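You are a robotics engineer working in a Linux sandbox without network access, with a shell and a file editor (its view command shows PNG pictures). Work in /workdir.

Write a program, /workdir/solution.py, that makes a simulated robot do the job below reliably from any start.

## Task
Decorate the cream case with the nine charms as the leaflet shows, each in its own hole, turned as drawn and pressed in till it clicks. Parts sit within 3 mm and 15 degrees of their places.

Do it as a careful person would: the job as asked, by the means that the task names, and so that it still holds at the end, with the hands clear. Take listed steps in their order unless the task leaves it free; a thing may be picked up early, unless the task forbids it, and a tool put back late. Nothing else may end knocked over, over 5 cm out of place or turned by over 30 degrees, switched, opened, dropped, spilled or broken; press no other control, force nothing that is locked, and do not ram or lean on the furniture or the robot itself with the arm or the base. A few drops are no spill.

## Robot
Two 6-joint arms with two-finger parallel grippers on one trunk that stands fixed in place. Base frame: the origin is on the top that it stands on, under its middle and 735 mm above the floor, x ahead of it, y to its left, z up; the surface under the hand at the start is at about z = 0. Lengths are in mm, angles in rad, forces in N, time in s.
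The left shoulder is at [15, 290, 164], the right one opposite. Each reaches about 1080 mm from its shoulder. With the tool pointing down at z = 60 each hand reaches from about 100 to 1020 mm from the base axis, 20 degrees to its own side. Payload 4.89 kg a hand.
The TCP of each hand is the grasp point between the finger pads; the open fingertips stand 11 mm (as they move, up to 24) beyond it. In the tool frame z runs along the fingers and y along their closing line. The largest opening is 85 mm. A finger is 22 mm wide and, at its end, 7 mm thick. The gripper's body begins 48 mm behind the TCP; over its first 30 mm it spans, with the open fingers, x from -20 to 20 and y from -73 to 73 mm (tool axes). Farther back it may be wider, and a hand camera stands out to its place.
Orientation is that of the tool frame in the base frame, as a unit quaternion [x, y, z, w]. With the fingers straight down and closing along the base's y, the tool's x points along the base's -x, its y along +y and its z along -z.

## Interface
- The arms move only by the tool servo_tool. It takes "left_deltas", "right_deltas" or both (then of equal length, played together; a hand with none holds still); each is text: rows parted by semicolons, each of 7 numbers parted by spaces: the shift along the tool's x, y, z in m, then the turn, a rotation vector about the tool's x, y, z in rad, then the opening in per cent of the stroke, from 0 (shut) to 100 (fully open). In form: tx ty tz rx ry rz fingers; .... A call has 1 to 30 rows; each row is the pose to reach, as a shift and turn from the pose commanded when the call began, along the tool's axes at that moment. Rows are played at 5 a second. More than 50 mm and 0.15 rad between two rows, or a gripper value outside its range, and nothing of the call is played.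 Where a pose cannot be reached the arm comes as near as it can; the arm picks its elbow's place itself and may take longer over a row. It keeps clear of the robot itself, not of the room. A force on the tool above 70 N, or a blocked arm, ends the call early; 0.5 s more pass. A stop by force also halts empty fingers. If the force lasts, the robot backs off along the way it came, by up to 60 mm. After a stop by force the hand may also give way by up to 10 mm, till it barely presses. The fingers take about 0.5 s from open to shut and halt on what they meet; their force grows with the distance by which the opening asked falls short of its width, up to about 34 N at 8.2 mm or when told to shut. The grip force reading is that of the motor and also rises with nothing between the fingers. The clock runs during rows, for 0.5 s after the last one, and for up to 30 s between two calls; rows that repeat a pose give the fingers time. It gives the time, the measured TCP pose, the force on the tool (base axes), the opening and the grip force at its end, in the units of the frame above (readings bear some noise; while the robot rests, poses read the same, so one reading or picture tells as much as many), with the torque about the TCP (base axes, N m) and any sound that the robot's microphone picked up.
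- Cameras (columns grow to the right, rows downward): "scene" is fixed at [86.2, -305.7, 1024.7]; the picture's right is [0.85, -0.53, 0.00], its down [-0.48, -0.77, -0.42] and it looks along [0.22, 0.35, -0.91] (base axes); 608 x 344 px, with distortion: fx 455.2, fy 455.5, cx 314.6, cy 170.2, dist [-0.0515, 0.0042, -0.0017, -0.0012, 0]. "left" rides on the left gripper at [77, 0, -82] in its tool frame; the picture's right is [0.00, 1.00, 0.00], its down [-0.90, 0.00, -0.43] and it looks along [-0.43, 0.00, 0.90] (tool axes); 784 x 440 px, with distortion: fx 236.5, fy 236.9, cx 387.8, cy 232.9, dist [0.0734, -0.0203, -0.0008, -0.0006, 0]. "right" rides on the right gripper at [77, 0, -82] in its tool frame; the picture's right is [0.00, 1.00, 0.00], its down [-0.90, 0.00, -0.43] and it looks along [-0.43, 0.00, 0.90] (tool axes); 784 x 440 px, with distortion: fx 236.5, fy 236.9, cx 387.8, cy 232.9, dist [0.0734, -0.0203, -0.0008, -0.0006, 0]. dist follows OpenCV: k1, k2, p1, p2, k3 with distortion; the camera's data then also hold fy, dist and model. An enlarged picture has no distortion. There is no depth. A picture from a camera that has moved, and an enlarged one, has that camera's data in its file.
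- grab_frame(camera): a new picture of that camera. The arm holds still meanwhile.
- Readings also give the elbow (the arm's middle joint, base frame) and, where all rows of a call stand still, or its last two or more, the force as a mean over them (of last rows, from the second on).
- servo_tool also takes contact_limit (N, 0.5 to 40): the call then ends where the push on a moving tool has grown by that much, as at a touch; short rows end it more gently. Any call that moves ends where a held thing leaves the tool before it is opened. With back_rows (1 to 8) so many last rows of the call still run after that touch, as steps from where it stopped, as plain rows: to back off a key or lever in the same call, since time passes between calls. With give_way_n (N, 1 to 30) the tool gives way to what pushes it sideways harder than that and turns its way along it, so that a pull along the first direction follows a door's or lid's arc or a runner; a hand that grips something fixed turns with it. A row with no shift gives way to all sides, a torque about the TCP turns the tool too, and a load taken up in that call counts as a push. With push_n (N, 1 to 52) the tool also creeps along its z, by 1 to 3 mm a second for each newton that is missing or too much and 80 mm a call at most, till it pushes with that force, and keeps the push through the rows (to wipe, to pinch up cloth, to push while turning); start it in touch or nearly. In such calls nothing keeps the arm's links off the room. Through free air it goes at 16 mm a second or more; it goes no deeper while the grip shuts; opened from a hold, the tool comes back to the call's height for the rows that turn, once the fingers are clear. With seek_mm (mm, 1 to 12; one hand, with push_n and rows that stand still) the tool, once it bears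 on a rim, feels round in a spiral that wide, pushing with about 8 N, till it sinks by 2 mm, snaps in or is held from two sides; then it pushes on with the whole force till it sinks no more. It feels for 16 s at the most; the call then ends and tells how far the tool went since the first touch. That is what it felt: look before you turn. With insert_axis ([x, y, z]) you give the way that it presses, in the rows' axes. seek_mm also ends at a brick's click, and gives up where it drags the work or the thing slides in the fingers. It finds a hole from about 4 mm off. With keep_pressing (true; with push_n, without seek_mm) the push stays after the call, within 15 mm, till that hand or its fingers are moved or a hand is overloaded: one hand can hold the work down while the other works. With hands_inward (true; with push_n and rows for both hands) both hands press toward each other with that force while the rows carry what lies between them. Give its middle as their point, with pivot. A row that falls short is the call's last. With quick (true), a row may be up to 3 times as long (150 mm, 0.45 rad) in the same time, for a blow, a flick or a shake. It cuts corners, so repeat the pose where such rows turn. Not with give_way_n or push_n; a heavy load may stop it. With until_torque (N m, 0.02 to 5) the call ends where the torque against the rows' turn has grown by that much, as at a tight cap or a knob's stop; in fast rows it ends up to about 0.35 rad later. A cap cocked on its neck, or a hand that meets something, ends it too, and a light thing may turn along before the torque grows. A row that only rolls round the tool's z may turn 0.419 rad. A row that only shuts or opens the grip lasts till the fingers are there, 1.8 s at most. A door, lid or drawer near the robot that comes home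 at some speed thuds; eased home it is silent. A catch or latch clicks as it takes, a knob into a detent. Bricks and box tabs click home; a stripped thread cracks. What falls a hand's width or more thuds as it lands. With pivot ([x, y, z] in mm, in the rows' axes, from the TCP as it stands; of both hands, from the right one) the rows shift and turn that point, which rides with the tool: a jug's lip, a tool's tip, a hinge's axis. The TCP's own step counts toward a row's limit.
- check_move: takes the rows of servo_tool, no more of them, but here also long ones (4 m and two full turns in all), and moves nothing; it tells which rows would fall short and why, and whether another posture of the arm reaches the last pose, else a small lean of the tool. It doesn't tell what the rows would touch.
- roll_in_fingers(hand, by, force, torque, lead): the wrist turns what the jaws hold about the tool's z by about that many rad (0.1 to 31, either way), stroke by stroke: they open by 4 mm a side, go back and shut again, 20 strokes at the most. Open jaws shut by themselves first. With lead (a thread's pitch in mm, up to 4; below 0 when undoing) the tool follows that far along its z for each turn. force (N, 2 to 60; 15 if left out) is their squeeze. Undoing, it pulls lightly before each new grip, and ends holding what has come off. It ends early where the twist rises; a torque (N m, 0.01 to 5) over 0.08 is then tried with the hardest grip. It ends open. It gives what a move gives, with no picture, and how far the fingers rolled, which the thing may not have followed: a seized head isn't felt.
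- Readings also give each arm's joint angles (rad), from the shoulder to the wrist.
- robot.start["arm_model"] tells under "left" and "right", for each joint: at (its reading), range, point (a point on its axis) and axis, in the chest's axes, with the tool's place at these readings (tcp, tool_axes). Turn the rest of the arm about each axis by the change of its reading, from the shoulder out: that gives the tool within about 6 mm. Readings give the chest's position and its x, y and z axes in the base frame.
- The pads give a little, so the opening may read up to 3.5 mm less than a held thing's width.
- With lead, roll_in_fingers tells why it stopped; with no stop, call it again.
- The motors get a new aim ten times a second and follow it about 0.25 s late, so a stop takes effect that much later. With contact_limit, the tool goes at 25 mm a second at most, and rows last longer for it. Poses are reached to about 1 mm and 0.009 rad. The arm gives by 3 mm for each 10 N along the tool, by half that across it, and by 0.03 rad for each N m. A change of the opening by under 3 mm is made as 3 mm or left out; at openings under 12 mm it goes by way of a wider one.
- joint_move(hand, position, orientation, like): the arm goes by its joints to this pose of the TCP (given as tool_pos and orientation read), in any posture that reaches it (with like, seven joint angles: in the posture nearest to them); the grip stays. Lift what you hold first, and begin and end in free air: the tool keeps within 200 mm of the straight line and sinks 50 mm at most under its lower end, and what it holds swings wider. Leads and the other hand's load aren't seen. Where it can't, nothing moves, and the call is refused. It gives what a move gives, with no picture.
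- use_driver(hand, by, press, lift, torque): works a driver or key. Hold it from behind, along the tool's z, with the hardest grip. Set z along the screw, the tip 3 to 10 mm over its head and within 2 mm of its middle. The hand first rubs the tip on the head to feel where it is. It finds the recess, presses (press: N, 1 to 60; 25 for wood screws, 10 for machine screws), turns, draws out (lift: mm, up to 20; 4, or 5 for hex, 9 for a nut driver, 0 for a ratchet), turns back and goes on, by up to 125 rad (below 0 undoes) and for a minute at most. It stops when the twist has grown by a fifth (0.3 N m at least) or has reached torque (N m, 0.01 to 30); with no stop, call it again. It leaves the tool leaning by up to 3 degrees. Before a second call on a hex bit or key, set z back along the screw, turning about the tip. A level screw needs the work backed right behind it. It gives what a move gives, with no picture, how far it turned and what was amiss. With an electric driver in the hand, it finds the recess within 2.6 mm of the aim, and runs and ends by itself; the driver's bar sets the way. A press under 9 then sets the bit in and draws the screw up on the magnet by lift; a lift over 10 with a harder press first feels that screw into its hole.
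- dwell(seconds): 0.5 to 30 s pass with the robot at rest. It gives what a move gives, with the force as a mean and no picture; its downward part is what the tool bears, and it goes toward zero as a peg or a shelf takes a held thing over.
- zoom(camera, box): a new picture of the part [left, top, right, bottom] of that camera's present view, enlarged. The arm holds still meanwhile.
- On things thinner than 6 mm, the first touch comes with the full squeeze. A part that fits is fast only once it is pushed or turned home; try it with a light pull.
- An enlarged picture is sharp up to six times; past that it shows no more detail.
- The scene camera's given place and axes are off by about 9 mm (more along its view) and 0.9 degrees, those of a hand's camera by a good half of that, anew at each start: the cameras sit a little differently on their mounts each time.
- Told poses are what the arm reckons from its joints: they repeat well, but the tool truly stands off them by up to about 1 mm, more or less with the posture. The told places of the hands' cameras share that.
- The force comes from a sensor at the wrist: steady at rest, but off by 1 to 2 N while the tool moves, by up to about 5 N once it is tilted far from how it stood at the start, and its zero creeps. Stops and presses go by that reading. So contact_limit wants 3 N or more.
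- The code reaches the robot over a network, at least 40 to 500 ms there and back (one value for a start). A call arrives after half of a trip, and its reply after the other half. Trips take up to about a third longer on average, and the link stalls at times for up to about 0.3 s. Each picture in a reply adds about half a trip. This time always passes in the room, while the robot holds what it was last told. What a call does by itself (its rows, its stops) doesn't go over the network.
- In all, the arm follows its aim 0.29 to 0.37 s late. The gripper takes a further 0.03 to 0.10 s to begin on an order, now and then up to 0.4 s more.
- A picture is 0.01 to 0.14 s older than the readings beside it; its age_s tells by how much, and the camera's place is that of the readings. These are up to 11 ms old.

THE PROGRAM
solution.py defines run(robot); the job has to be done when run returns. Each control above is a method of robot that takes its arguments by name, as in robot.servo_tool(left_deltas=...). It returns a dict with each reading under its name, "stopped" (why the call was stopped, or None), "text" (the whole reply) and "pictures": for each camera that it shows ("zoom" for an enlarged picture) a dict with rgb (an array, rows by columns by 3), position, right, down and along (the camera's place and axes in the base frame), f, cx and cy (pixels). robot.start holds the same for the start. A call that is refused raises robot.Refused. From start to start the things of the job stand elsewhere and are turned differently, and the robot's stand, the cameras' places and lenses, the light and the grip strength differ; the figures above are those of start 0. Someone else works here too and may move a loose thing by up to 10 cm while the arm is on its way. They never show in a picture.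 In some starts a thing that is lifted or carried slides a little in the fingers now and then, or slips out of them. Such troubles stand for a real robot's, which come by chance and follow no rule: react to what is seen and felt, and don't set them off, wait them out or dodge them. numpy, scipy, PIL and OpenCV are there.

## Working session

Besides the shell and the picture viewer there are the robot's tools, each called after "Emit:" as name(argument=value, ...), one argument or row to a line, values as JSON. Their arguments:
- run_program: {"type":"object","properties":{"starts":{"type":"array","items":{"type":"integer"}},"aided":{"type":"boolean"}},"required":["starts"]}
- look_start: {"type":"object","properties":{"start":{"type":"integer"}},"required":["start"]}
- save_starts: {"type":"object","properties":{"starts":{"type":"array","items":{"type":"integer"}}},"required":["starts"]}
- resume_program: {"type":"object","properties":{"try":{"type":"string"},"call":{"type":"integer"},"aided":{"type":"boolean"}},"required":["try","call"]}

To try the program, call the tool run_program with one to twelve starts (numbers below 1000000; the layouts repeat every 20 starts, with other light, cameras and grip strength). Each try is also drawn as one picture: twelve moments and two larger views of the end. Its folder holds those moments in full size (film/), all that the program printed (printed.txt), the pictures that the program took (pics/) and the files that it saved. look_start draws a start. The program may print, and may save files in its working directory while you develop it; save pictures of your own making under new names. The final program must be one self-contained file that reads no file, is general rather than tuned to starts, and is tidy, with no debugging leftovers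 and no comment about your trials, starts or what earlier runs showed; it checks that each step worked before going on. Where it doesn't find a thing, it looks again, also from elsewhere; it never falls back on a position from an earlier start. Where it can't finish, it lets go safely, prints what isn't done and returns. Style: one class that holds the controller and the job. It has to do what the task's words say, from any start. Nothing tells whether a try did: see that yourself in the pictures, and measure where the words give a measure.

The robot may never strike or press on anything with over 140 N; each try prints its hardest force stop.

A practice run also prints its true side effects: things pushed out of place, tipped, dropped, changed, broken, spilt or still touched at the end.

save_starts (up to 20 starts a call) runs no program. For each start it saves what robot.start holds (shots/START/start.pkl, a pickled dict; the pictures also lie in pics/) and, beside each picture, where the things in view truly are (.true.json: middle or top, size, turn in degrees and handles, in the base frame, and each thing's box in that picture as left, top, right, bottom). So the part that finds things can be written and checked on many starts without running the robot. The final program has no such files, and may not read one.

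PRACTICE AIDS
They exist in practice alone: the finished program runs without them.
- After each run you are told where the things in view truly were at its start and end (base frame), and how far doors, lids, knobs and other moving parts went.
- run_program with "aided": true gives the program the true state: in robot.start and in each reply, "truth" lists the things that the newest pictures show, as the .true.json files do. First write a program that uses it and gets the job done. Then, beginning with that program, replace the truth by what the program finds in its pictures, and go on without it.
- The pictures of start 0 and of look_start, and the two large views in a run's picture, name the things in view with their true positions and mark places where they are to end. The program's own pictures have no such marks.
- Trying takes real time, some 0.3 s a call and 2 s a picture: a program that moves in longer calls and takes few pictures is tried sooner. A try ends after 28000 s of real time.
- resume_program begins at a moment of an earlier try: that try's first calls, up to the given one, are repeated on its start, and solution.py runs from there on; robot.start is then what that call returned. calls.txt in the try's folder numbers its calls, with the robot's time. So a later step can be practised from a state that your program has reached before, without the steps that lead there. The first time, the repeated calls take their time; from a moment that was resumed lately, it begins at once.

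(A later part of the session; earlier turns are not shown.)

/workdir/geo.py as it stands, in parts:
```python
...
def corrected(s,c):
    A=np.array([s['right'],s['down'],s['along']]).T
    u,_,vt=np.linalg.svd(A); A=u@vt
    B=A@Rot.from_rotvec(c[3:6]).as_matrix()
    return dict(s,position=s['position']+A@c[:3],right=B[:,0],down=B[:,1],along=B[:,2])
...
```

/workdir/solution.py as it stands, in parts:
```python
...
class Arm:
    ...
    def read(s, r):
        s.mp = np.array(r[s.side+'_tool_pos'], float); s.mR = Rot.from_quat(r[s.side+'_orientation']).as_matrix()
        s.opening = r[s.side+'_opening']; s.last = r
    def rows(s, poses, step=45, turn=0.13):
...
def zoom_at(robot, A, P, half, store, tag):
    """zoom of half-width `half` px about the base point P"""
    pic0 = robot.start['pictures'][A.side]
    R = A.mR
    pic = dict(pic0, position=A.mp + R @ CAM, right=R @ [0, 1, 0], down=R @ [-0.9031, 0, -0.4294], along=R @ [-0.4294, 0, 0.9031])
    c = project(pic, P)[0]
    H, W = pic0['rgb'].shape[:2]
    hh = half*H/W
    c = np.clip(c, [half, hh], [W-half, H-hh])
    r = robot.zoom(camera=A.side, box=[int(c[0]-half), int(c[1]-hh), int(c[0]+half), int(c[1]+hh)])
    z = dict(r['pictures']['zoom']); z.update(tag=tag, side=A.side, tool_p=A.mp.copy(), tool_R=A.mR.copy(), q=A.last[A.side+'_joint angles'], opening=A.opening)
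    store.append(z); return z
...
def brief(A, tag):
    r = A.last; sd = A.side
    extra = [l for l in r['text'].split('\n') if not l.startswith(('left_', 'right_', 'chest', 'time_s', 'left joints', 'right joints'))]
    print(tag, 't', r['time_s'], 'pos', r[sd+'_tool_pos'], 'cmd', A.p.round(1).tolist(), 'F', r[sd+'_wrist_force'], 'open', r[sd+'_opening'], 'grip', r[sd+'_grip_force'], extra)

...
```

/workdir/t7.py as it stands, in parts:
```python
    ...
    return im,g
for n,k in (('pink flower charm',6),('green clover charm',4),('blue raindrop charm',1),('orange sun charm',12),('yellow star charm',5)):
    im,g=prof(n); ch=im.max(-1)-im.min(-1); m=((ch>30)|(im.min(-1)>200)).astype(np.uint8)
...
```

View /workdir/v/a.png

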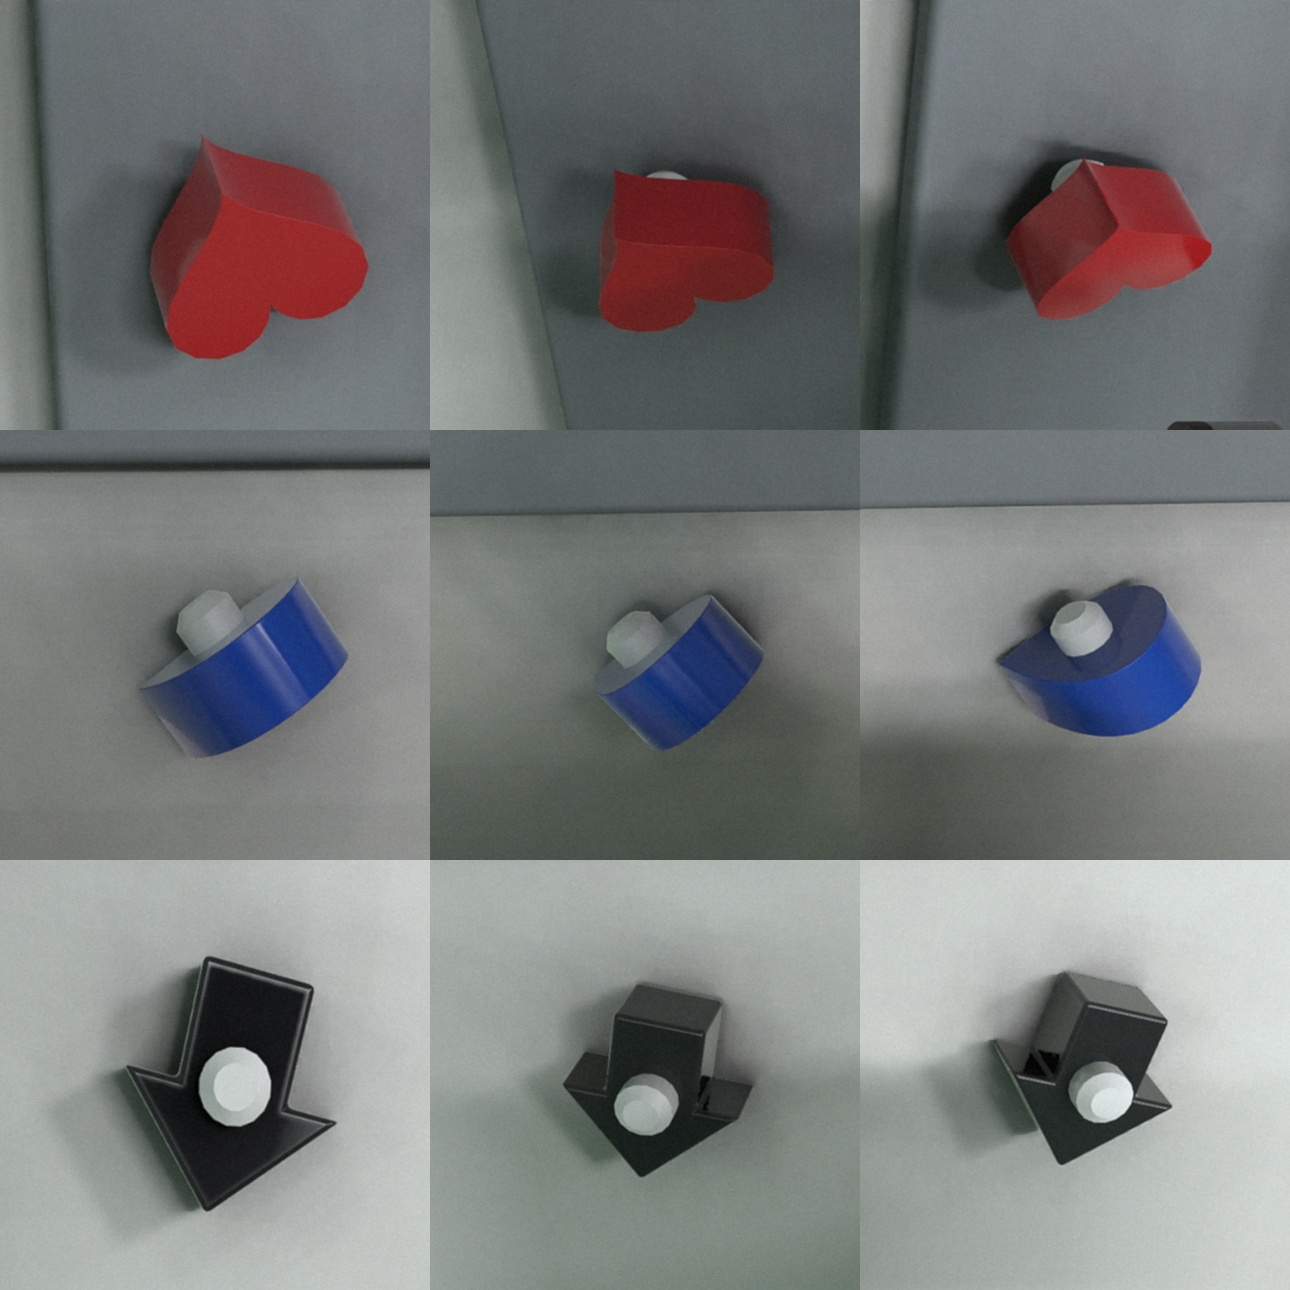

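```bash
cd /workdir; cat > t8.py <<'EOF'
from geo import *
run='003_start3'
S,T=pickle.load(open(f'runs/{run}/shots.pkl','rb'))
c=pickle.load(open(f'cal_{run}_left.pkl','rb'))
V=[corrected(s,c) for s in S if s['tag']=='case' and s['side']=='left']
# height of the form's plate: edge contrast of its outline at trial heights
for z in np.arange(8,20,1.):
    tot=[]
    for s in V:
        g=np.log(s['rgb'].astype(np.float32).mean(-1)+8)
        for sy in (-1,1):
            xs=np.linspace(-60,60,30)+339.9
            v=[map_coordinates(g,project(s,np.c_[xs,np.full(30,6.3+sy*(65+d)),np.full(30,z+0.6)])[:,::-1].T,order=1,cval=np.nan) for d in (-0.6,0.6)]
            if sy*(s['position'][1]-6)<65: tot.append(np.nanmean(np.r_[v[1]-v[0],0]))
    print(z,np.round(np.mean(tot),3),end='; ')
EOF
python3 t8.py; mkdir -p src; cat > src/p0_head.py <<'EOF'
"""Decorate the cream case with nine charms as the leaflet shows.

The hand cameras are calibrated on the holes of the case. Each charm's full pose is fitted to
close pictures, a grasp is planned against a model of the bench, and a charm that does not lie
face up is turned over on a wooden stand before it is pressed into its hole.

Lengths are in mm. Poses are 4 x 4 matrices. A charm's frame has its origin where the peg meets
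the head, z towards the face and y towards the top of its drawing.
"""
from types import SimpleNamespace

import cv2
import numpy as np
from scipy import sparse
from scipy.optimize import least_squares, linear_sum_assignment
from scipy.spatial import ConvexHull, cKDTree
from scipy.spatial.transform import Rotation

# The kit, in the board's frame: origin under the middle of the case, x towards its window.
CASE_TOP, STAND_TOP = 32.0, 18.0
BLOCKS = np.array([  # middle x, middle y, half length, half width, top
    [0, 0, 135, 260, 6], [5, 157.5, 100, 52.5, STAND_TOP], [5, -157.5, 100, 52.5, STAND_TOP],
    [0, 0, 95, 65, 12], [0, 0, 74.5, 43, CASE_TOP]], float)
CASE_HOLES = np.array([[x, y, CASE_TOP] for x, y in [
    (33, 22), (33, -22), (14, 0), (-5, 22), (-5, -22), (-24, 0), (-43, 22), (-43, -22), (-60, 0)]])
STAND_HOLES = np.array([[x, y * side, STAND_TOP] for side in (1, -1) for x, y in [
    (5, 125), (-35, 190), (45, 190), (-75, 125), (85, 125)]])
CASE_HOLE_RADIUS, STAND_HOLE_RADIUS = 2.95, 3.2
HEAD, PEG, PEG_RADIUS, PEG_TIP_RADIUS, PEG_CHAMFER = 8.0, 4.0, 2.9, 1.75, 1.2
MIDDLE = np.array([0, 0, HEAD / 2])
HUES = {'heart': 0, 'sun': 24, 'star': 48, 'clover': 125, 'hexagon': 176, 'raindrop': 224,
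        'diamond': 271, 'flower': 336, 'arrow': None}

# The leaflet: half width, height, depth, lean, and its lower drawings (left, up, width, height).
LEAFLET_HALF, LEAFLET_TOP, LEAFLET_DEPTH, LEAFLET_LEAN = 210.0, 265.0, 200.0, np.radians(30)
LEAFLET_DRAWINGS = [(135, 64, 59, 92), (0, 76.5, 74, 115), (-134.5, 70, 59, 103)]

# The hand, in the tool frame.
PAD_HALF, PAD_THICK, PAD_LENGTH, TIP = 11.0, 7.2, 37.0, 23.8
STROKE = 85.0
MOUNT = np.array([[0, -0.9029, -0.4298, 77], [1, 0, 0, 0], [0, -0.4298, 0.9029, -82], [0, 0, 0, 1]])
SIDES = {'left': 1, 'right': -1}
TRAVEL_HEIGHT, TRAVEL_OPENING = 52.0, 26.0
UP = np.array([0.0, 0.0, 1.0])


class Trouble(Exception):
    """A step did not work."""


def unit(v):
    return v / np.maximum(np.linalg.norm(v, axis=-1, keepdims=True), 1e-9)


def frame(R=np.eye(3), p=(0, 0, 0)):
    R, p = np.asarray(R, float), np.asarray(p, float)
    T = np.zeros(np.broadcast_shapes(R.shape[:-2], p.shape[:-1]) + (4, 4))
    T[..., :3, :3], T[..., :3, 3], T[..., 3, 3] = R, p, 1
    return T


def turn(vector):
    """Rotation matrices from rotation vectors of any batch shape."""
    vector = np.array(vector, float)
    return Rotation.from_rotvec(vector.reshape(-1, 3)).as_matrix().reshape(vector.shape + (3,))


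def spin(angle):
    return turn(np.multiply.outer(angle, UP))


def rotation_vector(R):
    return Rotation.from_matrix(R.reshape(-1, 3, 3)).as_rotvec().reshape(R.shape[:-1])


def angle_between(A, B):
    trace = np.einsum('...ij,...ij->...', A[..., :3, :3], B[..., :3, :3])
    return np.arccos(np.clip((trace - 1) / 2, -1, 1))


def inverse(T):
    R = np.swapaxes(T[..., :3, :3], -1, -2)
    return frame(R, -np.einsum('...ij,...j->...i', R, T[..., :3, 3]))


def carry(T, points):
    """Points (3,) or (n, 3) as seen from outside the frame or frames T."""
    points = np.asarray(points, float)
    if points.ndim == 1:
        return T[..., :3, :3] @ points + T[..., :3, 3]
    return points @ np.swapaxes(T[..., :3, :3], -1, -2) + T[..., None, :3, 3]


def shifted(T, offset):
    return frame(T[..., :3, :3], T[..., :3, 3] + offset)


def pointing_down(yaw=0.0, pitch=0.0):
    """Tool axes with the fingers down; a positive pitch turns the camera's view downward."""
    return spin(yaw) @ np.diag([-1.0, 1.0, -1.0]) @ turn(np.multiply.outer(pitch, [0, 1.0, 0]))


def grid(*axes):
    return np.stack(np.meshgrid(*axes, indexing='ij'), -1).reshape(-1, len(axes)).astype(float)


def box_distance(points, middle, half):
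    d = np.abs(points - middle) - half
    return np.linalg.norm(np.maximum(d, 0), axis=-1) + np.minimum(d.max(-1), 0)


def box_hides(eye, points, middle, half):
    """Whether a box lies on the line from the eye to each point."""
    way = points - eye
    way = np.where(np.abs(way) < 1e-9, 1e-9, way)
    a, b = (middle - half - eye) / way, (middle + half - eye) / way
    enter, leave = np.minimum(a, b).max(-1), np.maximum(a, b).min(-1)
    return (enter < leave) & (enter < 1) & (leave > 0)


def pad_points(opening, step):
    """Points on the edges of both finger pads near their tips."""
    across = np.linspace(-PAD_HALF, PAD_HALF, int(np.ceil(2 * PAD_HALF / step)) + 1)
    back = TIP - np.arange(step, 24, step)
    one = np.vstack([grid(across, [0, PAD_THICK], [TIP]),
                     grid([-PAD_HALF, PAD_HALF], [PAD_THICK / 2], [TIP]),
                     grid([-PAD_HALF, PAD_HALF], [0, PAD_THICK], back)]) + [0, opening / 2, 0]
    return np.vstack([one, one * [1, -1, 1]])


def body_points(opening):
    """Points on the gripper behind its pads, with the camera."""
    y = opening / 2
    one = np.vstack([
        grid([-7.5, 0, 7.5], [y + 13.5], [17.5, 8]), grid([-14, 14], [y, y + 15], [-12]),
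        grid([-14, 14], [y + 29], [-18]), grid([-20, 20], [y, 55], [-42]),
        grid([-20, 20], [0, 72], [-66]), grid([-28, 28], [30], [-98, -150]),
        grid([-57], [19], [-80, -120]), grid([-40, 40], [0], [-98, -150]),
        grid([0], [44], [-90, -150]), [[66, 18, -82], [88, 18, -74], [104, 18, -104]]])
    return np.vstack([one, one * [1, -1, 1]])


def project(view, points):
    x, y, z = np.moveaxis((points - view.pose[:3, 3]) @ view.pose[:3, :3], -1, 0)
    z = np.maximum(z, 1e-3)
    x, y = np.clip(x / z, -2.05, 2.05), np.clip(y / z, -1.3, 1.3)
    if view.dist is not None:
        k1, k2, p1, p2, k3 = view.dist
        r2 = x * x + y * y
        k = 1 + r2 * (k1 + r2 * (k2 + r2 * k3))
        x, y = (x * k + 2 * p1 * x * y + p2 * (r2 + 2 * x * x),
                y * k + 2 * p2 * x * y + p1 * (r2 + 2 * y * y))
    return np.stack([view.fx * x + view.cx, view.fy * y + view.cy], -1)


def sample(image, pixels):
    """Bilinear samples at an array (rows, columns, 2) of pixel places."""
    return cv2.remap(image, pixels.astype(np.float32), None, cv2.INTER_LINEAR,
                     borderMode=cv2.BORDER_REPLICATE)


def in_picture(view, pixels, margin=1):
    size = np.array(view.rgb.shape[1::-1])
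    return ((pixels >= margin) & (pixels <= size - 1 - margin)).all(-1)


def rectify(view, plane, half_x, half_y, step):
    """The picture laid onto a plane: image, points and where the picture covers them."""
    xs, ys = np.arange(-half_x, half_x + step / 2, step), np.arange(-half_y, half_y + step / 2, step)
    points = carry(plane, grid(xs, ys, [0])).reshape(len(xs), len(ys), 3)
    pixels = project(view, points)
    return sample(view.rgb, pixels), points, in_picture(view, pixels)


def opponent(rgb):
    """Logarithmic brightness and two colour differences."""
    r, g, b = np.moveaxis(np.log(rgb + 12), -1, 0)
    return np.stack([(r + g + b) / 3, r - g, (r + g) / 2 - b], -1).astype(np.float32)


def slopes(image, blur):
    image = cv2.GaussianBlur(image, (0, 0), blur)
    return cv2.Sobel(image, cv2.CV_32F, 1, 0) / 8, cv2.Sobel(image, cv2.CV_32F, 0, 1) / 8
EOF
cat > src/p2_control.py <<'EOF'


class CharmFitter:
    """The controller of both arms and the job that it does."""

    def __init__(self, robot):
        self.robot = robot
        self.hands = {side: self.new_hand(side) for side in SIDES}
        self.read(robot.start)
        for hand in self.hands.values():
            hand.commanded, hand.asked = hand.measured, min(hand.opening, STROKE)
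        self.leaflet = None
        self.charms = {kind: SimpleNamespace(kind=kind, shape=charm_shape(kind), spots=[], pose=None,
                                             hole=None, turn=0.0, step=0, done=False, clicked=False)
                       for kind in HUES}

    # ---------------------------------------------------------------- arms

    def new_hand(self, side):
        model = self.robot.start['arm_model'][side]
        chest = np.array(self.robot.start['chest position'])
        moving = [i for i, (low, high) in enumerate(model['range']) if high > low]
        picture = self.robot.start['pictures'][side]
        return SimpleNamespace(
            side=side, sign=SIDES[side], home=np.array(model['at'])[moving],
            limits=np.array(model['range'])[moving], points=np.array(model['point'])[moving] + chest,
            axes=unit(np.array(model['axis'])[moving]),
            tool=frame(Rotation.from_matrix(np.array(model['tool_axes']).T).as_matrix(),
                       model['tcp'] + chest),
            lens=picture, mount=MOUNT, white=np.ones(3), board=None, parked=False)

    def read(self, reply):
        self.reply = reply
        for side, hand in self.hands.items():
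            hand.measured = frame(Rotation.from_quat(reply[side + '_orientation']).as_matrix(),
                                  reply[side + '_tool_pos'])
            hand.opening = reply[side + '_opening']
            hand.force = np.array(reply[side + '_wrist_force'])

    def other(self, hand):
        return self.hands['left' if hand.side == 'right' else 'right']

    def forward(self, hand, q):
        """Joint points, joint axes and tool poses for rows of joint angles."""
        T = frame(p=np.zeros((len(q), 3)))
        points, axes = [], []
        for point, axis, angle in zip(hand.points, hand.axes, (q - hand.home).T):
            points.append(carry(T, point))
            axes.append(T[:, :3, :3] @ axis)
            R = turn(angle[:, None] * axis)
            T = T @ frame(R, point - R @ point)
        return np.stack(points, 1), np.stack(axes, 1), T @ hand.tool

    def joints(self, hand, poses):
        """Joint angles for tool poses, in the arm's present posture, and which of them hold."""
        def bearing(p):
            d = p - hand.points[0]
            offset = (hand.points[-1] - hand.points[0]) @ hand.axes[1]
            reach = np.maximum(np.hypot(d[..., 0], d[..., 1]), abs(offset))
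            return np.arctan2(d[..., 1], d[..., 0]) - np.arcsin(offset / reach)

        to_wrist = carry(inverse(hand.tool), hand.points[-2]) * UP
        q = np.tile(hand.home, (len(poses), 1))
        swing = bearing(carry(poses, to_wrist)) - bearing(carry(hand.tool, to_wrist))
        q[:, 0] += swing * hand.axes[0, 2]
        for _ in range(18):
            points, axes, tools = self.forward(hand, q)
            twist = rotation_vector(poses[:, :3, :3] @ np.swapaxes(tools[:, :3, :3], 1, 2))
            error = np.hstack([poses[:, :3, 3] - tools[:, :3, 3], 300 * twist])
            if np.abs(error).max() < 0.02:
                break
            J = np.concatenate([np.cross(axes, tools[:, None, :3, 3] - points), 300 * axes], 2)
            step = np.linalg.solve(J @ np.swapaxes(J, 1, 2) + 20 * np.eye(6), J @ error[..., None])[..., 0]
            q += step / np.maximum(1, np.abs(step[:, :5]).max(1, keepdims=True) / 0.5)
        q[:, 5] = (q[:, 5] + np.pi) % (2 * np.pi) - np.pi
        slack = np.minimum(q - hand.limits[:, 0], hand.limits[:, 1] - q).min(1)
        ahead = np.cross(axes[:, 1], UP)
        ahead *= np.sign(np.cross(hand.axes[1], UP) @ (hand.points[-2] - hand.points[0]))
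        good = ((np.abs(error).max(1) < 0.5) & (slack > 0.05) & (np.sin(q[:, 4]) > 0.3) & (q[:, 2] > 0.3)
                & (np.sum((points[:, 4] - points[:, 0]) * ahead, 1) > 60))
        return q, good

    # ---------------------------------------------------------------- room

    def bench_distance(self, hand, points):
        """Distance from the table and from all that is fixed on the board."""
        distance = points[..., 2]
        if hand.board is not None:
            x, y, z = np.moveaxis((points - hand.board[:3, 3]) @ hand.board[:3, :3], -1, 0)
            distance = z
            for mx, my, hx, hy, top in BLOCKS:
                dx, dy, dz = np.abs(x - mx) - hx, np.abs(y - my) - hy, z - top
                outside = np.sqrt(np.maximum(dx, 0) ** 2 + np.maximum(dy, 0) ** 2 + np.maximum(dz, 0) ** 2)
                distance = np.minimum(distance, outside + np.minimum(np.maximum(np.maximum(dx, dy), dz), 0))
        return distance

    def room_distance(self, hand, points):
        """Distance from the leaflet and from the bounds of the working space."""
        distance = np.full(points.shape[:-1], np.inf)
        if hand.board is not None:
            local = points - hand.board[:3, 3]
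            distance = np.minimum(440 - local[..., 0], 570 + np.minimum(local[..., 1], points[..., 1]))
        if self.leaflet is not None:
            x, y, z = np.moveaxis((points - self.leaflet[:3, 3]) @ self.leaflet[:3, :3], -1, 0)
            face = z * np.sin(LEAFLET_LEAN) - x * np.cos(LEAFLET_LEAN)
            distance = np.minimum(distance, np.max(
                [face, np.abs(y) - LEAFLET_HALF, z - LEAFLET_TOP, x - LEAFLET_DEPTH], 0))
        return distance

    def arm_free(self, hand, poses, opening):
        """Which tool poses the arm reaches with its links and the gripper clear of the room."""
        q, good = self.joints(hand, poses)
        points = self.forward(hand, q)[0]
        wrist = points[:, 5] - 100 * poses[:, :3, 2]
        links = np.stack([points[:, 2], (points[:, 2] + points[:, 3]) / 2, (points[:, 2] + 3 * points[:, 3]) / 4,
                          points[:, 3], (points[:, 3] + points[:, 4]) / 2, points[:, 4], wrist], 1)
        gripper = carry(poses, np.vstack([body_points(opening), pad_points(opening, 22)]))
        good &= np.minimum(self.room_distance(hand, links), self.bench_distance(hand, links)).min(1) > 72
        return good & (self.room_distance(hand, gripper).min(1) > 7)

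    def route(self, hand, start, goal, opening, via=(), height=TRAVEL_HEIGHT):
        """Rows that rise from one pose, cross above the bench and sink to another, or None."""
        outline = np.vstack([body_points(opening), pad_points(opening, 22), [[0, 0, TIP + 9]]])

        def raised(poses):
            lowest = carry(poses, outline)[..., 2].min(-1)
            return shifted(poses, np.maximum(0, height - lowest)[..., None] * UP)

        stops = np.array([raised(start), *via, raised(goal)])
        q = self.joints(hand, stops)[0]
        crossing = [stops[:1]]
        for a, b, qa, qb in zip(stops, stops[1:], q, q[1:]):
            share = np.linspace(0, 1, 25)[1:, None]
            axes = self.forward(hand, qa + share * (qb - qa))[2][:, :3, :3]
            axes[-1] = b[:3, :3]
            crossing.append(raised(frame(axes, a[:3, 3] + share * (b[:3, 3] - a[:3, 3]))))
        crossing = np.concatenate(crossing)
        pace = np.maximum(np.linalg.norm(np.diff(crossing[:, :3, 3], axis=0), axis=1) / 44,
                          angle_between(crossing[1:], crossing[:-1]) / 0.135)
        progress = np.r_[0, np.cumsum(pace + 1e-6)]
        places = np.interp(np.linspace(0, progress[-1], int(progress[-1]) + 2), progress, np.arange(len(crossing)))
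        index = np.minimum(places.astype(int), len(crossing) - 2)
        crossing = self.blend(crossing[index], crossing[index + 1], places - index)
        rows = self.line(start, [*crossing, goal])
        free = self.arm_free(hand, rows, opening)
        smooth = np.abs(np.diff(self.joints(hand, rows)[0], axis=0)).max(initial=0) < 1
        return rows if smooth and free[min(2, len(rows) - 1):].all() else None

    @staticmethod
    def blend(a, b, share):
        share = np.asarray(share)[..., None]
        twist = rotation_vector(np.swapaxes(a[..., :3, :3], -1, -2) @ b[..., :3, :3])
        return frame(a[..., :3, :3] @ turn(twist * share), a[..., :3, 3] + share * (b[..., :3, 3] - a[..., :3, 3]))

    def line(self, start, stops, step=46.0):
        """Rows along straight lines through the stops."""
        rows = []
        for stop in stops:
            count = max(np.linalg.norm(stop[:3, 3] - start[:3, 3]) / step, angle_between(start, stop) / 0.142)
            if count > 0.002:
                count = int(np.ceil(count))
                rows.extend(self.blend(start, stop, np.arange(1, count + 1) / count))
                start = stop
        return np.array(rows or [start])

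    def routes(self, hand, start, goal, opening):
        """Routes between two poses that are clear of the room, the shortest first."""
        middle = np.array([330.0, 0, 0]) if hand.board is None else hand.board[:3, 3] * [1, 1, 0]
        halfway = self.joints(hand, np.array([start, goal]))[0].mean(0, keepdims=True)
        axes = self.forward(hand, halfway)[2][0, :3, :3]
        upright = pointing_down(np.arctan2(-axes[0, 1], axes[1, 1]))
        hub = middle + [0, 60 * hand.sign, 130]
        near = [shifted(T, 90 * unit((hub - T[:3, 3]) * [1, 0.4, 0]) + [0, 0, 60]) for T in (start, goal)]
        for via, height in (((), TRAVEL_HEIGHT), (near[1:], TRAVEL_HEIGHT), (near[:1], TRAVEL_HEIGHT),
                            (near, TRAVEL_HEIGHT), ([frame(upright, hub)], TRAVEL_HEIGHT),
                            ([near[0], frame(upright, hub), near[1]], 100), ((), 180), ((), 290)):
            rows = self.route(hand, start, goal, opening, via, height)
            if rows is not None:
                yield rows

    # ---------------------------------------------------------------- moves

    @staticmethod
    def row_text(hand, rows, opening):
        deltas = inverse(hand.commanded) @ rows
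        numbers = np.c_[deltas[:, :3, 3] / 1000, rotation_vector(deltas[:, :3, :3]),
                        np.full(len(rows), np.clip(100 * opening / STROKE, 0, 100))]
        return {hand.side + '_deltas': '; '.join(' '.join(f'{v:.6f}' for v in row) for row in numbers)}

    def in_reach(self, hand, rows, opening):
        """Whether the robot expects to play these rows without meeting itself."""
        rows = rows[np.unique(np.linspace(0, len(rows) - 1, 30).round().astype(int))]
        try:
            reply = self.robot.check_move(**self.row_text(hand, rows, opening))
        except self.robot.Refused:
            return False
        return 'every row is in reach' in reply['text']

    def play(self, hand, rows, opening=None, pressing=False, **options):
        """Play rows; tells whether the hand got to the last one."""
        hand.asked = hand.asked if opening is None else opening
        hand.parked = False
        self.heard = ''
        for first in range(0, len(rows), 20):
            part = np.array(rows[first:first + 20])
            reply = self.robot.servo_tool(**self.row_text(hand, part, hand.asked), **options)
            self.read(reply)
            self.heard += ' '.join(line for line in reply['text'].splitlines() if line.startswith('heard'))
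            hand.commanded = part[-1]
            astray = (np.linalg.norm(hand.measured[:3, 3] - part[-1, :3, 3]) > 2.5
                      or angle_between(hand.measured, part[-1]) > 0.025)
            if reply['stopped'] or (astray and not pressing):
                hand.commanded = hand.measured
                return False
        return True

    def aimed(self, hand, pose):
        """The command that brings the measured pose to this one, given how the hand stands now."""
        return frame(hand.commanded[:3, :3] @ hand.measured[:3, :3].T @ pose[:3, :3],
                     pose[:3, 3] + hand.commanded[:3, 3] - hand.measured[:3, 3])

    def slide(self, hand, pose, step=46.0, **options):
        """Move straight to a pose, correcting for the servo's present offset."""
        return self.play(hand, self.line(hand.commanded, [self.aimed(hand, pose)], step), **options)

    def grip(self, hand, opening):
        self.play(hand, [hand.commanded] * 2, opening)

    def travel(self, hand, goal, opening=None):
        """Go to a pose over a clear route; tells whether the hand is there."""
        width = max(hand.opening, opening or 0)
        for rows in self.routes(hand, hand.commanded, goal, width):
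            if self.in_reach(hand, rows, width):
                return self.play(hand, [*rows, goal], opening)
        return False

    def park(self, hand):
        if not hand.parked:
            for x, y, z in ((300, 440, 260), (260, 400, 330), (380, 380, 330)):
                if self.travel(hand, frame(pointing_down(), [x, y * hand.sign, z])):
                    hand.parked = True
                    return
            raise Trouble(f'the {hand.side} hand finds no way out of the working space')

    def take_over(self, hand):
        """Clear the working space for this hand and calibrate its camera the first time."""
        self.park(self.other(hand))
        if hand.mount is MOUNT:
            self.calibrate(hand)

    # ---------------------------------------------------------------- cameras

    def as_view(self, hand, picture):
        return SimpleNamespace(
            rgb=picture['rgb'].astype(np.float32) / hand.white.astype(np.float32), tool=hand.measured,
            pose=hand.measured @ hand.mount, fx=picture['f'], fy=picture.get('fy', picture['f']),
            cx=picture['cx'], cy=picture['cy'], dist=picture.get('dist'), opening=hand.opening)

    def picture(self, hand):
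        return self.as_view(hand, self.robot.grab_frame(camera=hand.side)['pictures'][hand.side])

    def zoom(self, hand, point, radius):
        """An enlarged picture that shows a ball of this radius about a point."""
        whole = self.as_view(hand, hand.lens)
        size = np.array(whole.rgb.shape[1::-1], float)
        depth = carry(inverse(whole.pose), point)[2]
        half = size * np.clip(whole.fx * radius / depth / size[1], 1 / 12, 1 / 2.2)
        middle = np.clip(project(whole, point), half, size - half)
        box = [int(v) for v in (*(middle - half), *(middle + half))]
        return self.as_view(hand, self.robot.zoom(camera=hand.side, box=box)['pictures']['zoom'])

    @staticmethod
    def behind_gripper(view, points, margin=0.0):
        """Whether the camera's own gripper hides each point."""
        to_tool = inverse(view.tool)
        eye, points = carry(to_tool, view.pose[:3, 3]), (points - view.tool[:3, 3]) @ view.tool[:3, :3]
        y, tip = view.opening / 2, TIP - 13 * (view.opening / STROKE) ** 2.5
        hidden = box_hides(eye, points, np.array([0, 0, -75]), np.array([20, 75, 30]) + margin)
        for side in (1, -1):
            for middle, half in (([0, y + 3.7, tip - PAD_LENGTH / 2], [PAD_HALF, 3.7, PAD_LENGTH / 2]),
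                                 ([0, y + 10, tip - 22], [7.5, 3.5, 16]), ([0, y + 15, tip - 55], [16, 22, 22])):
                hidden |= box_hides(eye, points, np.array(middle) * [1, side, 1], np.array(half) + margin)
        return hidden

    @staticmethod
    def behind_bench(hand, eye, points, margin=0.0):
        eye = carry(inverse(hand.board), eye)
        points = (points - hand.board[:3, 3]) @ hand.board[:3, :3]
        hidden = np.zeros(points.shape[:-1], bool)
        for x, y, hx, hy, top in BLOCKS:
            hidden |= box_hides(eye, points, np.array([x, y, 0]), np.array([hx, hy, top]) + margin)
        return hidden
EOF
cat > src/p3_scene.py <<'EOF'

    # ---------------------------------------------------------------- board and leaflet

    def match_pattern(self, view, points, expected, around, spans, steps):
        """The flat pose at which points best show the expected brightness and warmth, and its score."""
        colours = opponent(cv2.GaussianBlur(view.rgb, (0, 0), 1.0))
        features = np.dstack([colours[..., 0], colours[..., 2]])
        expected = unit((expected - expected.mean(0)).T).T
        best, spans, steps = np.array(around, float), np.array(spans, float), np.array(steps, float)
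        for _ in range(3):
            trials = best + grid(*[np.arange(-span, span + step / 2, step) for span, step in zip(spans, steps)])
            scores = []
            for part in np.array_split(trials, len(trials) // 3000 + 1):
                poses = frame(spin(part[:, 2]), part * [1, 1, 0])
                seen = sample(features, project(view, carry(poses, points)))
                seen -= seen.mean(1, keepdims=True)
                scores.append(((seen * expected).sum(1) / (np.linalg.norm(seen, axis=1) + 0.2)).mean(1))
            scores = np.concatenate(scores)
            best, spans, steps = trials[scores.argmax()], 1.5 * steps, steps / 4
        return frame(spin(best[2]), best * [1, 1, 0]), scores.max()

    def find_board(self, hand):
        points, expected = [], []
        for xs, ys, z, look in (
                ([-68, -30, 0, 25, 68], [-36, -11, 11, 36], CASE_TOP, (1.0, 0.5)),
                ([-70, -35, 0, 35, 70], [-58, 58], 12, (-1.0, 0)), ([-89, 89], [-50, -25, 0, 25, 50], 12, (-1.0, 0)),
                ([-88, -55, -15, 25, 65, 98], [-203, -157, -112, 112, 157, 203], STAND_TOP, (0.4, 1.0)),
                ([-88, -45, 0, 45, 88], [-222, -92, -76, 76, 92, 222], 6, (0, 0)),
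                ([-108, 118], [-200, -160, -120, -40, 0, 40, 120, 160, 200], 6, (0, 0))):
            points.extend(grid(xs, ys, [z]))
            expected.extend([look] * (len(xs) * len(ys)))
        for x, y in ((340, 0), (300, 120), (300, -120)):
            if self.travel(hand, frame(pointing_down(0, 0.25), [x, y, 330]), STROKE):
                view = self.picture(hand)
                board, score = self.match_pattern(view, np.array(points), np.array(expected), (x - 40, y, 0),
                                                  (150, 180, 0.5), (10, 10, 0.1))
                if score > 0.75:
                    for each in self.hands.values():
                        each.board = board
                    return
        raise Trouble('the board with the case is not to be seen')

    @staticmethod
    def leaflet_face():
        """The leaflet's face in its standing frame: x up the page, y to the left."""
        return frame(turn([0, LEAFLET_LEAN - np.pi / 2, 0]))

    def find_leaflet(self, hand):
        points, expected = [], []
        for left, up, width, height in LEAFLET_DRAWINGS:
            inside = np.vstack([grid(np.linspace(-0.38, 0.38, 4) * height, [4 - width / 2, width / 2 - 4], [0]),
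                                grid([height / 2 - 4, 5 - height / 2], [-0.3 * width, 0.3 * width], [0])])
            outside = np.vstack([grid(np.linspace(-0.38, 0.38, 4) * height, [-5 - width / 2, width / 2 + 5], [0]),
                                 grid([height / 2 + 5, -8 - height / 2], [-0.3 * width, 0.3 * width], [0])])
            points.extend(np.vstack([inside, outside]) + [up, left, 0])
            expected.extend([(-1.0, 1.0)] * len(inside) + [(0.0, 0.0)] * len(outside))
        points = carry(self.leaflet_face(), points)
        x, y = hand.board[:2, 3]
        for aside in (0, 130, -130):
            if self.travel(hand, frame(pointing_down(0, -0.3), [x + 60, y + aside, 300]), STROKE):
                leaflet, score = self.match_pattern(self.picture(hand), points, np.array(expected),
                                                    (x + 220, y + aside, 0), (110, 220, 0.42), (6, 6, 0.07))
                if score > 0.7:
                    self.leaflet = leaflet
                    return
        raise Trouble('the leaflet is not to be seen')

    def find_holes(self, view, plane, holes, radius, reach):
        """Where holes of a plane show in a view: pixels and rim scores. They are sought as one
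        pattern within reach of their expected places, then each near its own."""
        step, near = 0.2, 1.6
        maps, patches = [], []
        for hole in holes:
            image, points, covered = rectify(view, plane @ frame(p=hole), reach + near + radius + 1,
                                             reach + near + radius + 1, step)
            gx, gy = slopes(opponent(image) * np.float32([1, 2, 3]), 1.2)
            rim = np.zeros(covered.shape, np.float32)
            for a in np.arange(32) * np.pi / 16:
                across = np.linalg.norm(gx * np.cos(a) + gy * np.sin(a), axis=-1)
                along = np.linalg.norm(gy * np.cos(a) - gx * np.sin(a), axis=-1)
                edge = np.maximum(across - along, 0) * covered
                shift = np.float32([[1, 0, -radius / step * np.cos(a)], [0, 1, -radius / step * np.sin(a)]])
                rim += cv2.warpAffine(np.float32(edge / (edge + 0.04)), shift, rim.shape[::-1]) / 32
            maps.append(rim * ~self.behind_gripper(view, points, 4))
            patches.append(points)
        total = np.sum([cv2.dilate(rim, np.ones((7, 7))) for rim in maps], 0)
        offsets = np.moveaxis(np.indices(total.shape), 0, -1)
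        total[np.abs(offsets - np.array(total.shape) / 2).max(-1) > reach / step + 1] = 0
        window = np.abs(offsets - np.unravel_index(total.argmax(), total.shape)).max(-1) <= near / step
        pixels, scores = [], []
        for rim, points in zip(maps, patches):
            scores.append(rim[window].max())
            weight = np.maximum(rim - 0.85 * scores[-1], 0) * window + 1e-9 * window
            pixels.append(project(view, np.tensordot(weight, points, 2) / weight.sum()))
        return np.array(pixels), np.array(scores)

    def calibrate(self, hand):
        """Fit the camera's mount and the board's pose to pictures of the holes in the case."""
        views = []
        top = carry(hand.board, [-12, 0, CASE_TOP])
        for yaw, pitch, ahead, height in ((0, 0.35, 40, 125), (0, -0.1, 10, 60), (0.9, 0.1, 30, 75),
                                          (-0.8, 0.45, 70, 70), (-1.6, 0, 20, 55), (-2.3, 0.15, 30, 100)):
            yaw *= -hand.sign
            goal = frame(pointing_down(yaw, pitch), top + spin(yaw) @ [ahead, 0, height])
            if self.travel(hand, goal, STROKE):
                views.append(self.zoom(hand, top, 78))
        if len(views) < 4:
            raise Trouble(f'the {hand.side} hand cannot look round the case')
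        free = np.array([c.hole for c in self.charms.values() if c.done], int)
        free = np.setdiff1d(np.arange(len(CASE_HOLES)), free)
        holes, guess = CASE_HOLES[free], hand.board

        def unpack(x):
            return MOUNT @ frame(turn(x[3:6]), x[:3]), guess @ frame(spin(x[9]), x[6:9])

        def residuals(x):
            mount, board = unpack(x)
            errors = [x[:3] / 8, x[3:6] / 0.015, x[6:8] / 30, x[8:9] / 1.5, x[9:] / 0.1]
            for view, (pixels, scores) in zip(views, found):
                view.pose = view.tool @ mount
                errors.append(((project(view, carry(board, holes)) - pixels) * (scores > 0.25)[:, None]).ravel())
            return np.concatenate(errors)

        x = np.zeros(10)
        for reach in (17, 2):
            found = [self.find_holes(view, unpack(x)[1], holes, CASE_HOLE_RADIUS, reach) for view in views]
            x = least_squares(residuals, x, x_scale='jac').x
            x = least_squares(residuals, x, loss='cauchy', x_scale='jac').x
            errors = np.abs(residuals(x)[10:])
        seen = np.mean([scores > 0.25 for _, scores in found])
        if seen < 0.6 or np.quantile(errors, 0.8) > 2.5:
            raise Trouble(f'the {hand.side} camera cannot be calibrated on the case')
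        hand.mount, hand.board = unpack(x)
        self.note('calibrated', hand.side, x.round(3), seen, np.quantile(errors, 0.8))

    def view_points(self, hand, target, count, taken=()):
        """Go to poses from which the camera sees a point from different sides; yields at each."""
        options = [(yaw, offset) for yaw in np.radians(np.arange(-180, 180, 30))
                   for offset in ((-62, 0), (12, 62), (12, -62), (-45, 55), (-45, -55), (5, 0))]
        floor = max(target[2], 14) + 128
        eyes = np.array([[*(target + spin(yaw) @ [*offset, 0])[:2], floor] for yaw, offset in options])
        axes = np.array([pointing_down(yaw) for yaw, _ in options])
        poses = frame(axes, eyes - axes @ hand.mount[:3, 3])
        usable = self.arm_free(hand, poses, TRAVEL_OPENING + 6)
        roll = self.joints(hand, poses)[0][:, 5]
        directions = unit(eyes - target)
        low = target + grid([-7, 7], [-7, 7], [-3])
        blocked = np.array([self.behind_bench(hand, eye, low).mean() for eye in eyes])
        taken, failures = list(taken), 0
        while count and usable.any() and failures < 14:
            apart = np.arccos(np.clip(directions @ np.array(taken).T, -1, 1)).min(1) if taken else 0
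            effort = np.abs(roll - self.joints(hand, hand.commanded[None])[0][0, 5])
            merit = np.minimum(apart, 0.75) - 0.1 * effort - 0.4 * blocked - 0.15 * (directions[:, 2] > 0.97)
            best = np.where(usable, merit, -np.inf).argmax()
            usable[best] = False
            if self.travel(hand, poses[best], TRAVEL_OPENING):
                taken.append(directions[best])
                count -= 1
                yield directions[best]
            else:
                failures += 1
                usable &= np.linalg.norm(poses[:, :3, 3] - poses[best, :3, 3], axis=1) > 25

    def rise(self):
        """Lift both hands above the height of the leaflet and draw them back."""
        for hand in self.hands.values():
            p = hand.commanded[:3, 3]
            high = frame(hand.commanded[:3, :3], [p[0], p[1], max(p[2], 330)])
            back = frame(high[:3, :3], [min(p[0], 340), p[1], high[2, 3]])
            if not self.play(hand, self.line(hand.commanded, [high, back])):
                raise Trouble(f'the {hand.side} hand cannot draw back')
EOF
cat > dev_collect.py <<'EOF'

import pickle, time
def charm_shape(kind): return None
class Dev(CharmFitter):
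    def note(self, *a): print(*a)
    def picture(self, hand):
        v = super().picture(hand); self.keep(hand, v); return v
    def zoom(self, hand, p, r):
        v = super().zoom(hand, p, r); self.keep(hand, v); return v
    def keep(self, hand, v):
        d = dict(vars(v)); d['rgb'] = (v.rgb*hand.white).round().astype(np.uint8); d['side'] = hand.side; d['tag'] = self.tag; self.S.append(d)
def run(robot):
    c = Dev(robot); c.S = []; L, R = c.hands['left'], c.hands['right']
    T = {t['name']: t for t in robot.start['truth']}
    try:
        c.rise(); c.park(R)
        c.tag = 'board'; c.find_board(L); print('board', L.board[:3, 3], np.degrees(np.arctan2(L.board[1, 0], L.board[0, 0])))
        c.tag = 'leaflet'; c.find_leaflet(L); print('leaflet', carry(c.leaflet, [100, 0, 0]), np.degrees(np.arctan2(c.leaflet[1, 0], c.leaflet[0, 0]))-90, T['charm case leaflet']['centre'], T['charm case leaflet']['yaw'])
        c.tag = 'page'
        goal = c.leaflet @ frame(pointing_down(0, -0.85), [-70, 0, 250])
        if c.travel(L, goal):
            c.zoom(L, carry(c.leaflet @ c.leaflet_face(), [140, 0, 0]), 150); c.zoom(L, carry(c.leaflet @ c.leaflet_face(), [70, -134, 0]), 65)
        for h in (L, R):
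            c.tag = 'cal'; c.take_over(h); print(h.board[:3, 3])
            c.tag = 'survey'
            for dx, dy in ((60, 170), (-10, 240)):
                if c.travel(h, frame(pointing_down(0, 0.3), carry(h.board, [dx, dy*h.sign, 230])), STROKE):
                    c.picture(h)
                    for t in robot.grab_frame(camera=h.side)['truth']: T.setdefault(t['name'], t)
            for name, t in list(T.items()):
                if not name.endswith(' charm'): continue
                P = np.array(t['centre'])
                if (P[1]-h.board[1, 3])*h.sign < 0 and h is L or name in [s['tag'] for s in c.S]: continue
                c.tag = name; n = 0
                for d in c.view_points(h, P, 3): c.zoom(h, P, 21); n += 1
                if n < 3: print('few views', name, n, h.side, P)
    finally:
        pickle.dump((c.S, T, {s: (h.mount, h.board) for s, h in c.hands.items()}, c.leaflet), open('shots.pkl', 'wb'))
EOF
cat src/p0_head.py src/p2_control.py src/p3_scene.py dev_collect.py > solution.py
```

```text
8.0 -0.007; 9.0 -0.072; 10.0 -0.086; 11.0 0.03; 12.0 0.24; 13.0 0.452; 14.0 0.499; 15.0 0.26; 16.0 0.055; 17.0 0.027; 18.0 0.032; 19.0 0.038; 
```

Emit:
run_program(
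  starts=[0],
  aided=true,
)

```text
start 0: the program ran to its end; ended at 149 s after 149 calls; force stops 0; side effects: none; picture: runs/006_start0/film.png
truly, at the start (base frame, mm): red heart charm middle [269.0, -221.0, 12.0], turned 148.0 degrees; yellow star charm middle [282.0, 242.0, 12.0], turned 9.0 degrees; pink flower charm middle [209.0, 171.0, 12.0], turned -147.0 degrees; green clover charm middle [403.0, 223.0, 14.0], turned 154.0 degrees; blue raindrop charm middle [336.0, -214.0, 12.0], turned 176.0 degrees; purple diamond charm middle [413.0, 261.0, 12.0], turned -107.0 degrees; black arrow charm middle [451.0, -161.0, 14.0], turned 54.0 degrees; orange sun charm middle [240.0, 264.0, 12.0], turned 103.0 degrees; teal hexagon charm middle [215.0, -19.0, 12.0], turned 46.0 degrees; charm case leaflet middle [642.0, -65.0, 133.0], turned -84.0 degrees; cream charm case middle [340.0, 5.0, 25.0], turned -90.0 degrees; charm stand middle [345.0, 163.0, 12.0], turned -90.0 degrees; steel case form middle [340.0, 5.0, 17.0], turned -90.0 degrees; charm case board middle [340.0, 5.0, 3.0], turned -90.0 degrees; charm stand middle [345.0, -152.0, 12.0], turned -90.0 degrees
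truly, at the end (base frame, mm): red heart charm middle [269.0, -221.0, 12.0], turned 148.0 degrees; yellow star charm middle [282.0, 242.0, 12.0], turned 9.0 degrees; pink flower charm middle [209.0, 171.0, 12.0], turned -147.0 degrees; green clover charm middle [403.0, 223.0, 14.0], turned 154.0 degrees; blue raindrop charm middle [336.0, -214.0, 12.0], turned 176.0 degrees; purple diamond charm middle [413.0, 261.0, 12.0], turned -107.0 degrees; black arrow charm middle [451.0, -161.0, 14.0], turned 54.0 degrees; orange sun charm middle [240.0, 264.0, 12.0], turned 103.0 degrees; teal hexagon charm middle [215.0, -19.0, 12.0], turned 46.0 degrees; cream charm case middle [340.0, 5.0, 25.0], turned -90.0 degrees; steel case form middle [340.0, 5.0, 17.0], turned -90.0 degrees; charm case board middle [340.0, 5.0, 3.0], turned -90.0 degrees; charm stand middle [345.0, -152.0, 12.0], turned -90.0 degrees; charm stand middle [345.0, 163.0, 12.0], turned -90.0 degrees
board [339.375   0.625  -0.   ] -0.3580986219567748
leaflet [644.99243168 -71.38616109   0.        ] -84.9866192926053 [642.0, -65.0, 133.0] -84.0
calibrated left [ 5.147e+00 -2.636e+00 -2.769e+00 -0.000e+00  1.000e-03 -1.000e-03
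  7.700e-01  4.210e+00 -6.450e-01 -0.000e+00] 1.0 0.5478838474086046
[340.17108068   4.82968397  -0.64537613]
calibrated right [ 4.504e+00  5.208e+00  7.000e-03  1.000e-03 -1.200e-02 -1.000e-03
  6.400e-01  4.575e+00 -1.056e+00  3.000e-03] 1.0 0.6377876566344242
[340.04350587   5.19553039  -1.05581848]
```

```bash
cd /workdir; sed -i 's/\[0, 0, 95, 65, 12\]/[0, 0, 95, 65, 14]/' src/p0_head.py; sed -i 's/\[-58, 58\], 12/[-58, 58], 14/; s/25, 50\], 12/25, 50], 14/' src/p3_scene.py
cat > mk.sh <<'EOF'
#!/bin/bash
# usage: mk.sh tail.py  -> builds solution.py from src + tail
cd /workdir; cat src/p*.py $1 > solution.py
EOF
chmod +x mk.sh
python3 - <<'EOF'
s=open('dev_collect.py').read()
s=s.replace("    def note(self, *a): print(*a)","    def note(self, *a): print(*a)").replace("def run(robot):\n","def run(robot):\n    import sys; sys.stdout = open('log.txt', 'w', buffering=1)\n")
open('dev_collect.py','w').write(s)
EOF
./mk.sh dev_collect.py
```

```text
(no output)
```

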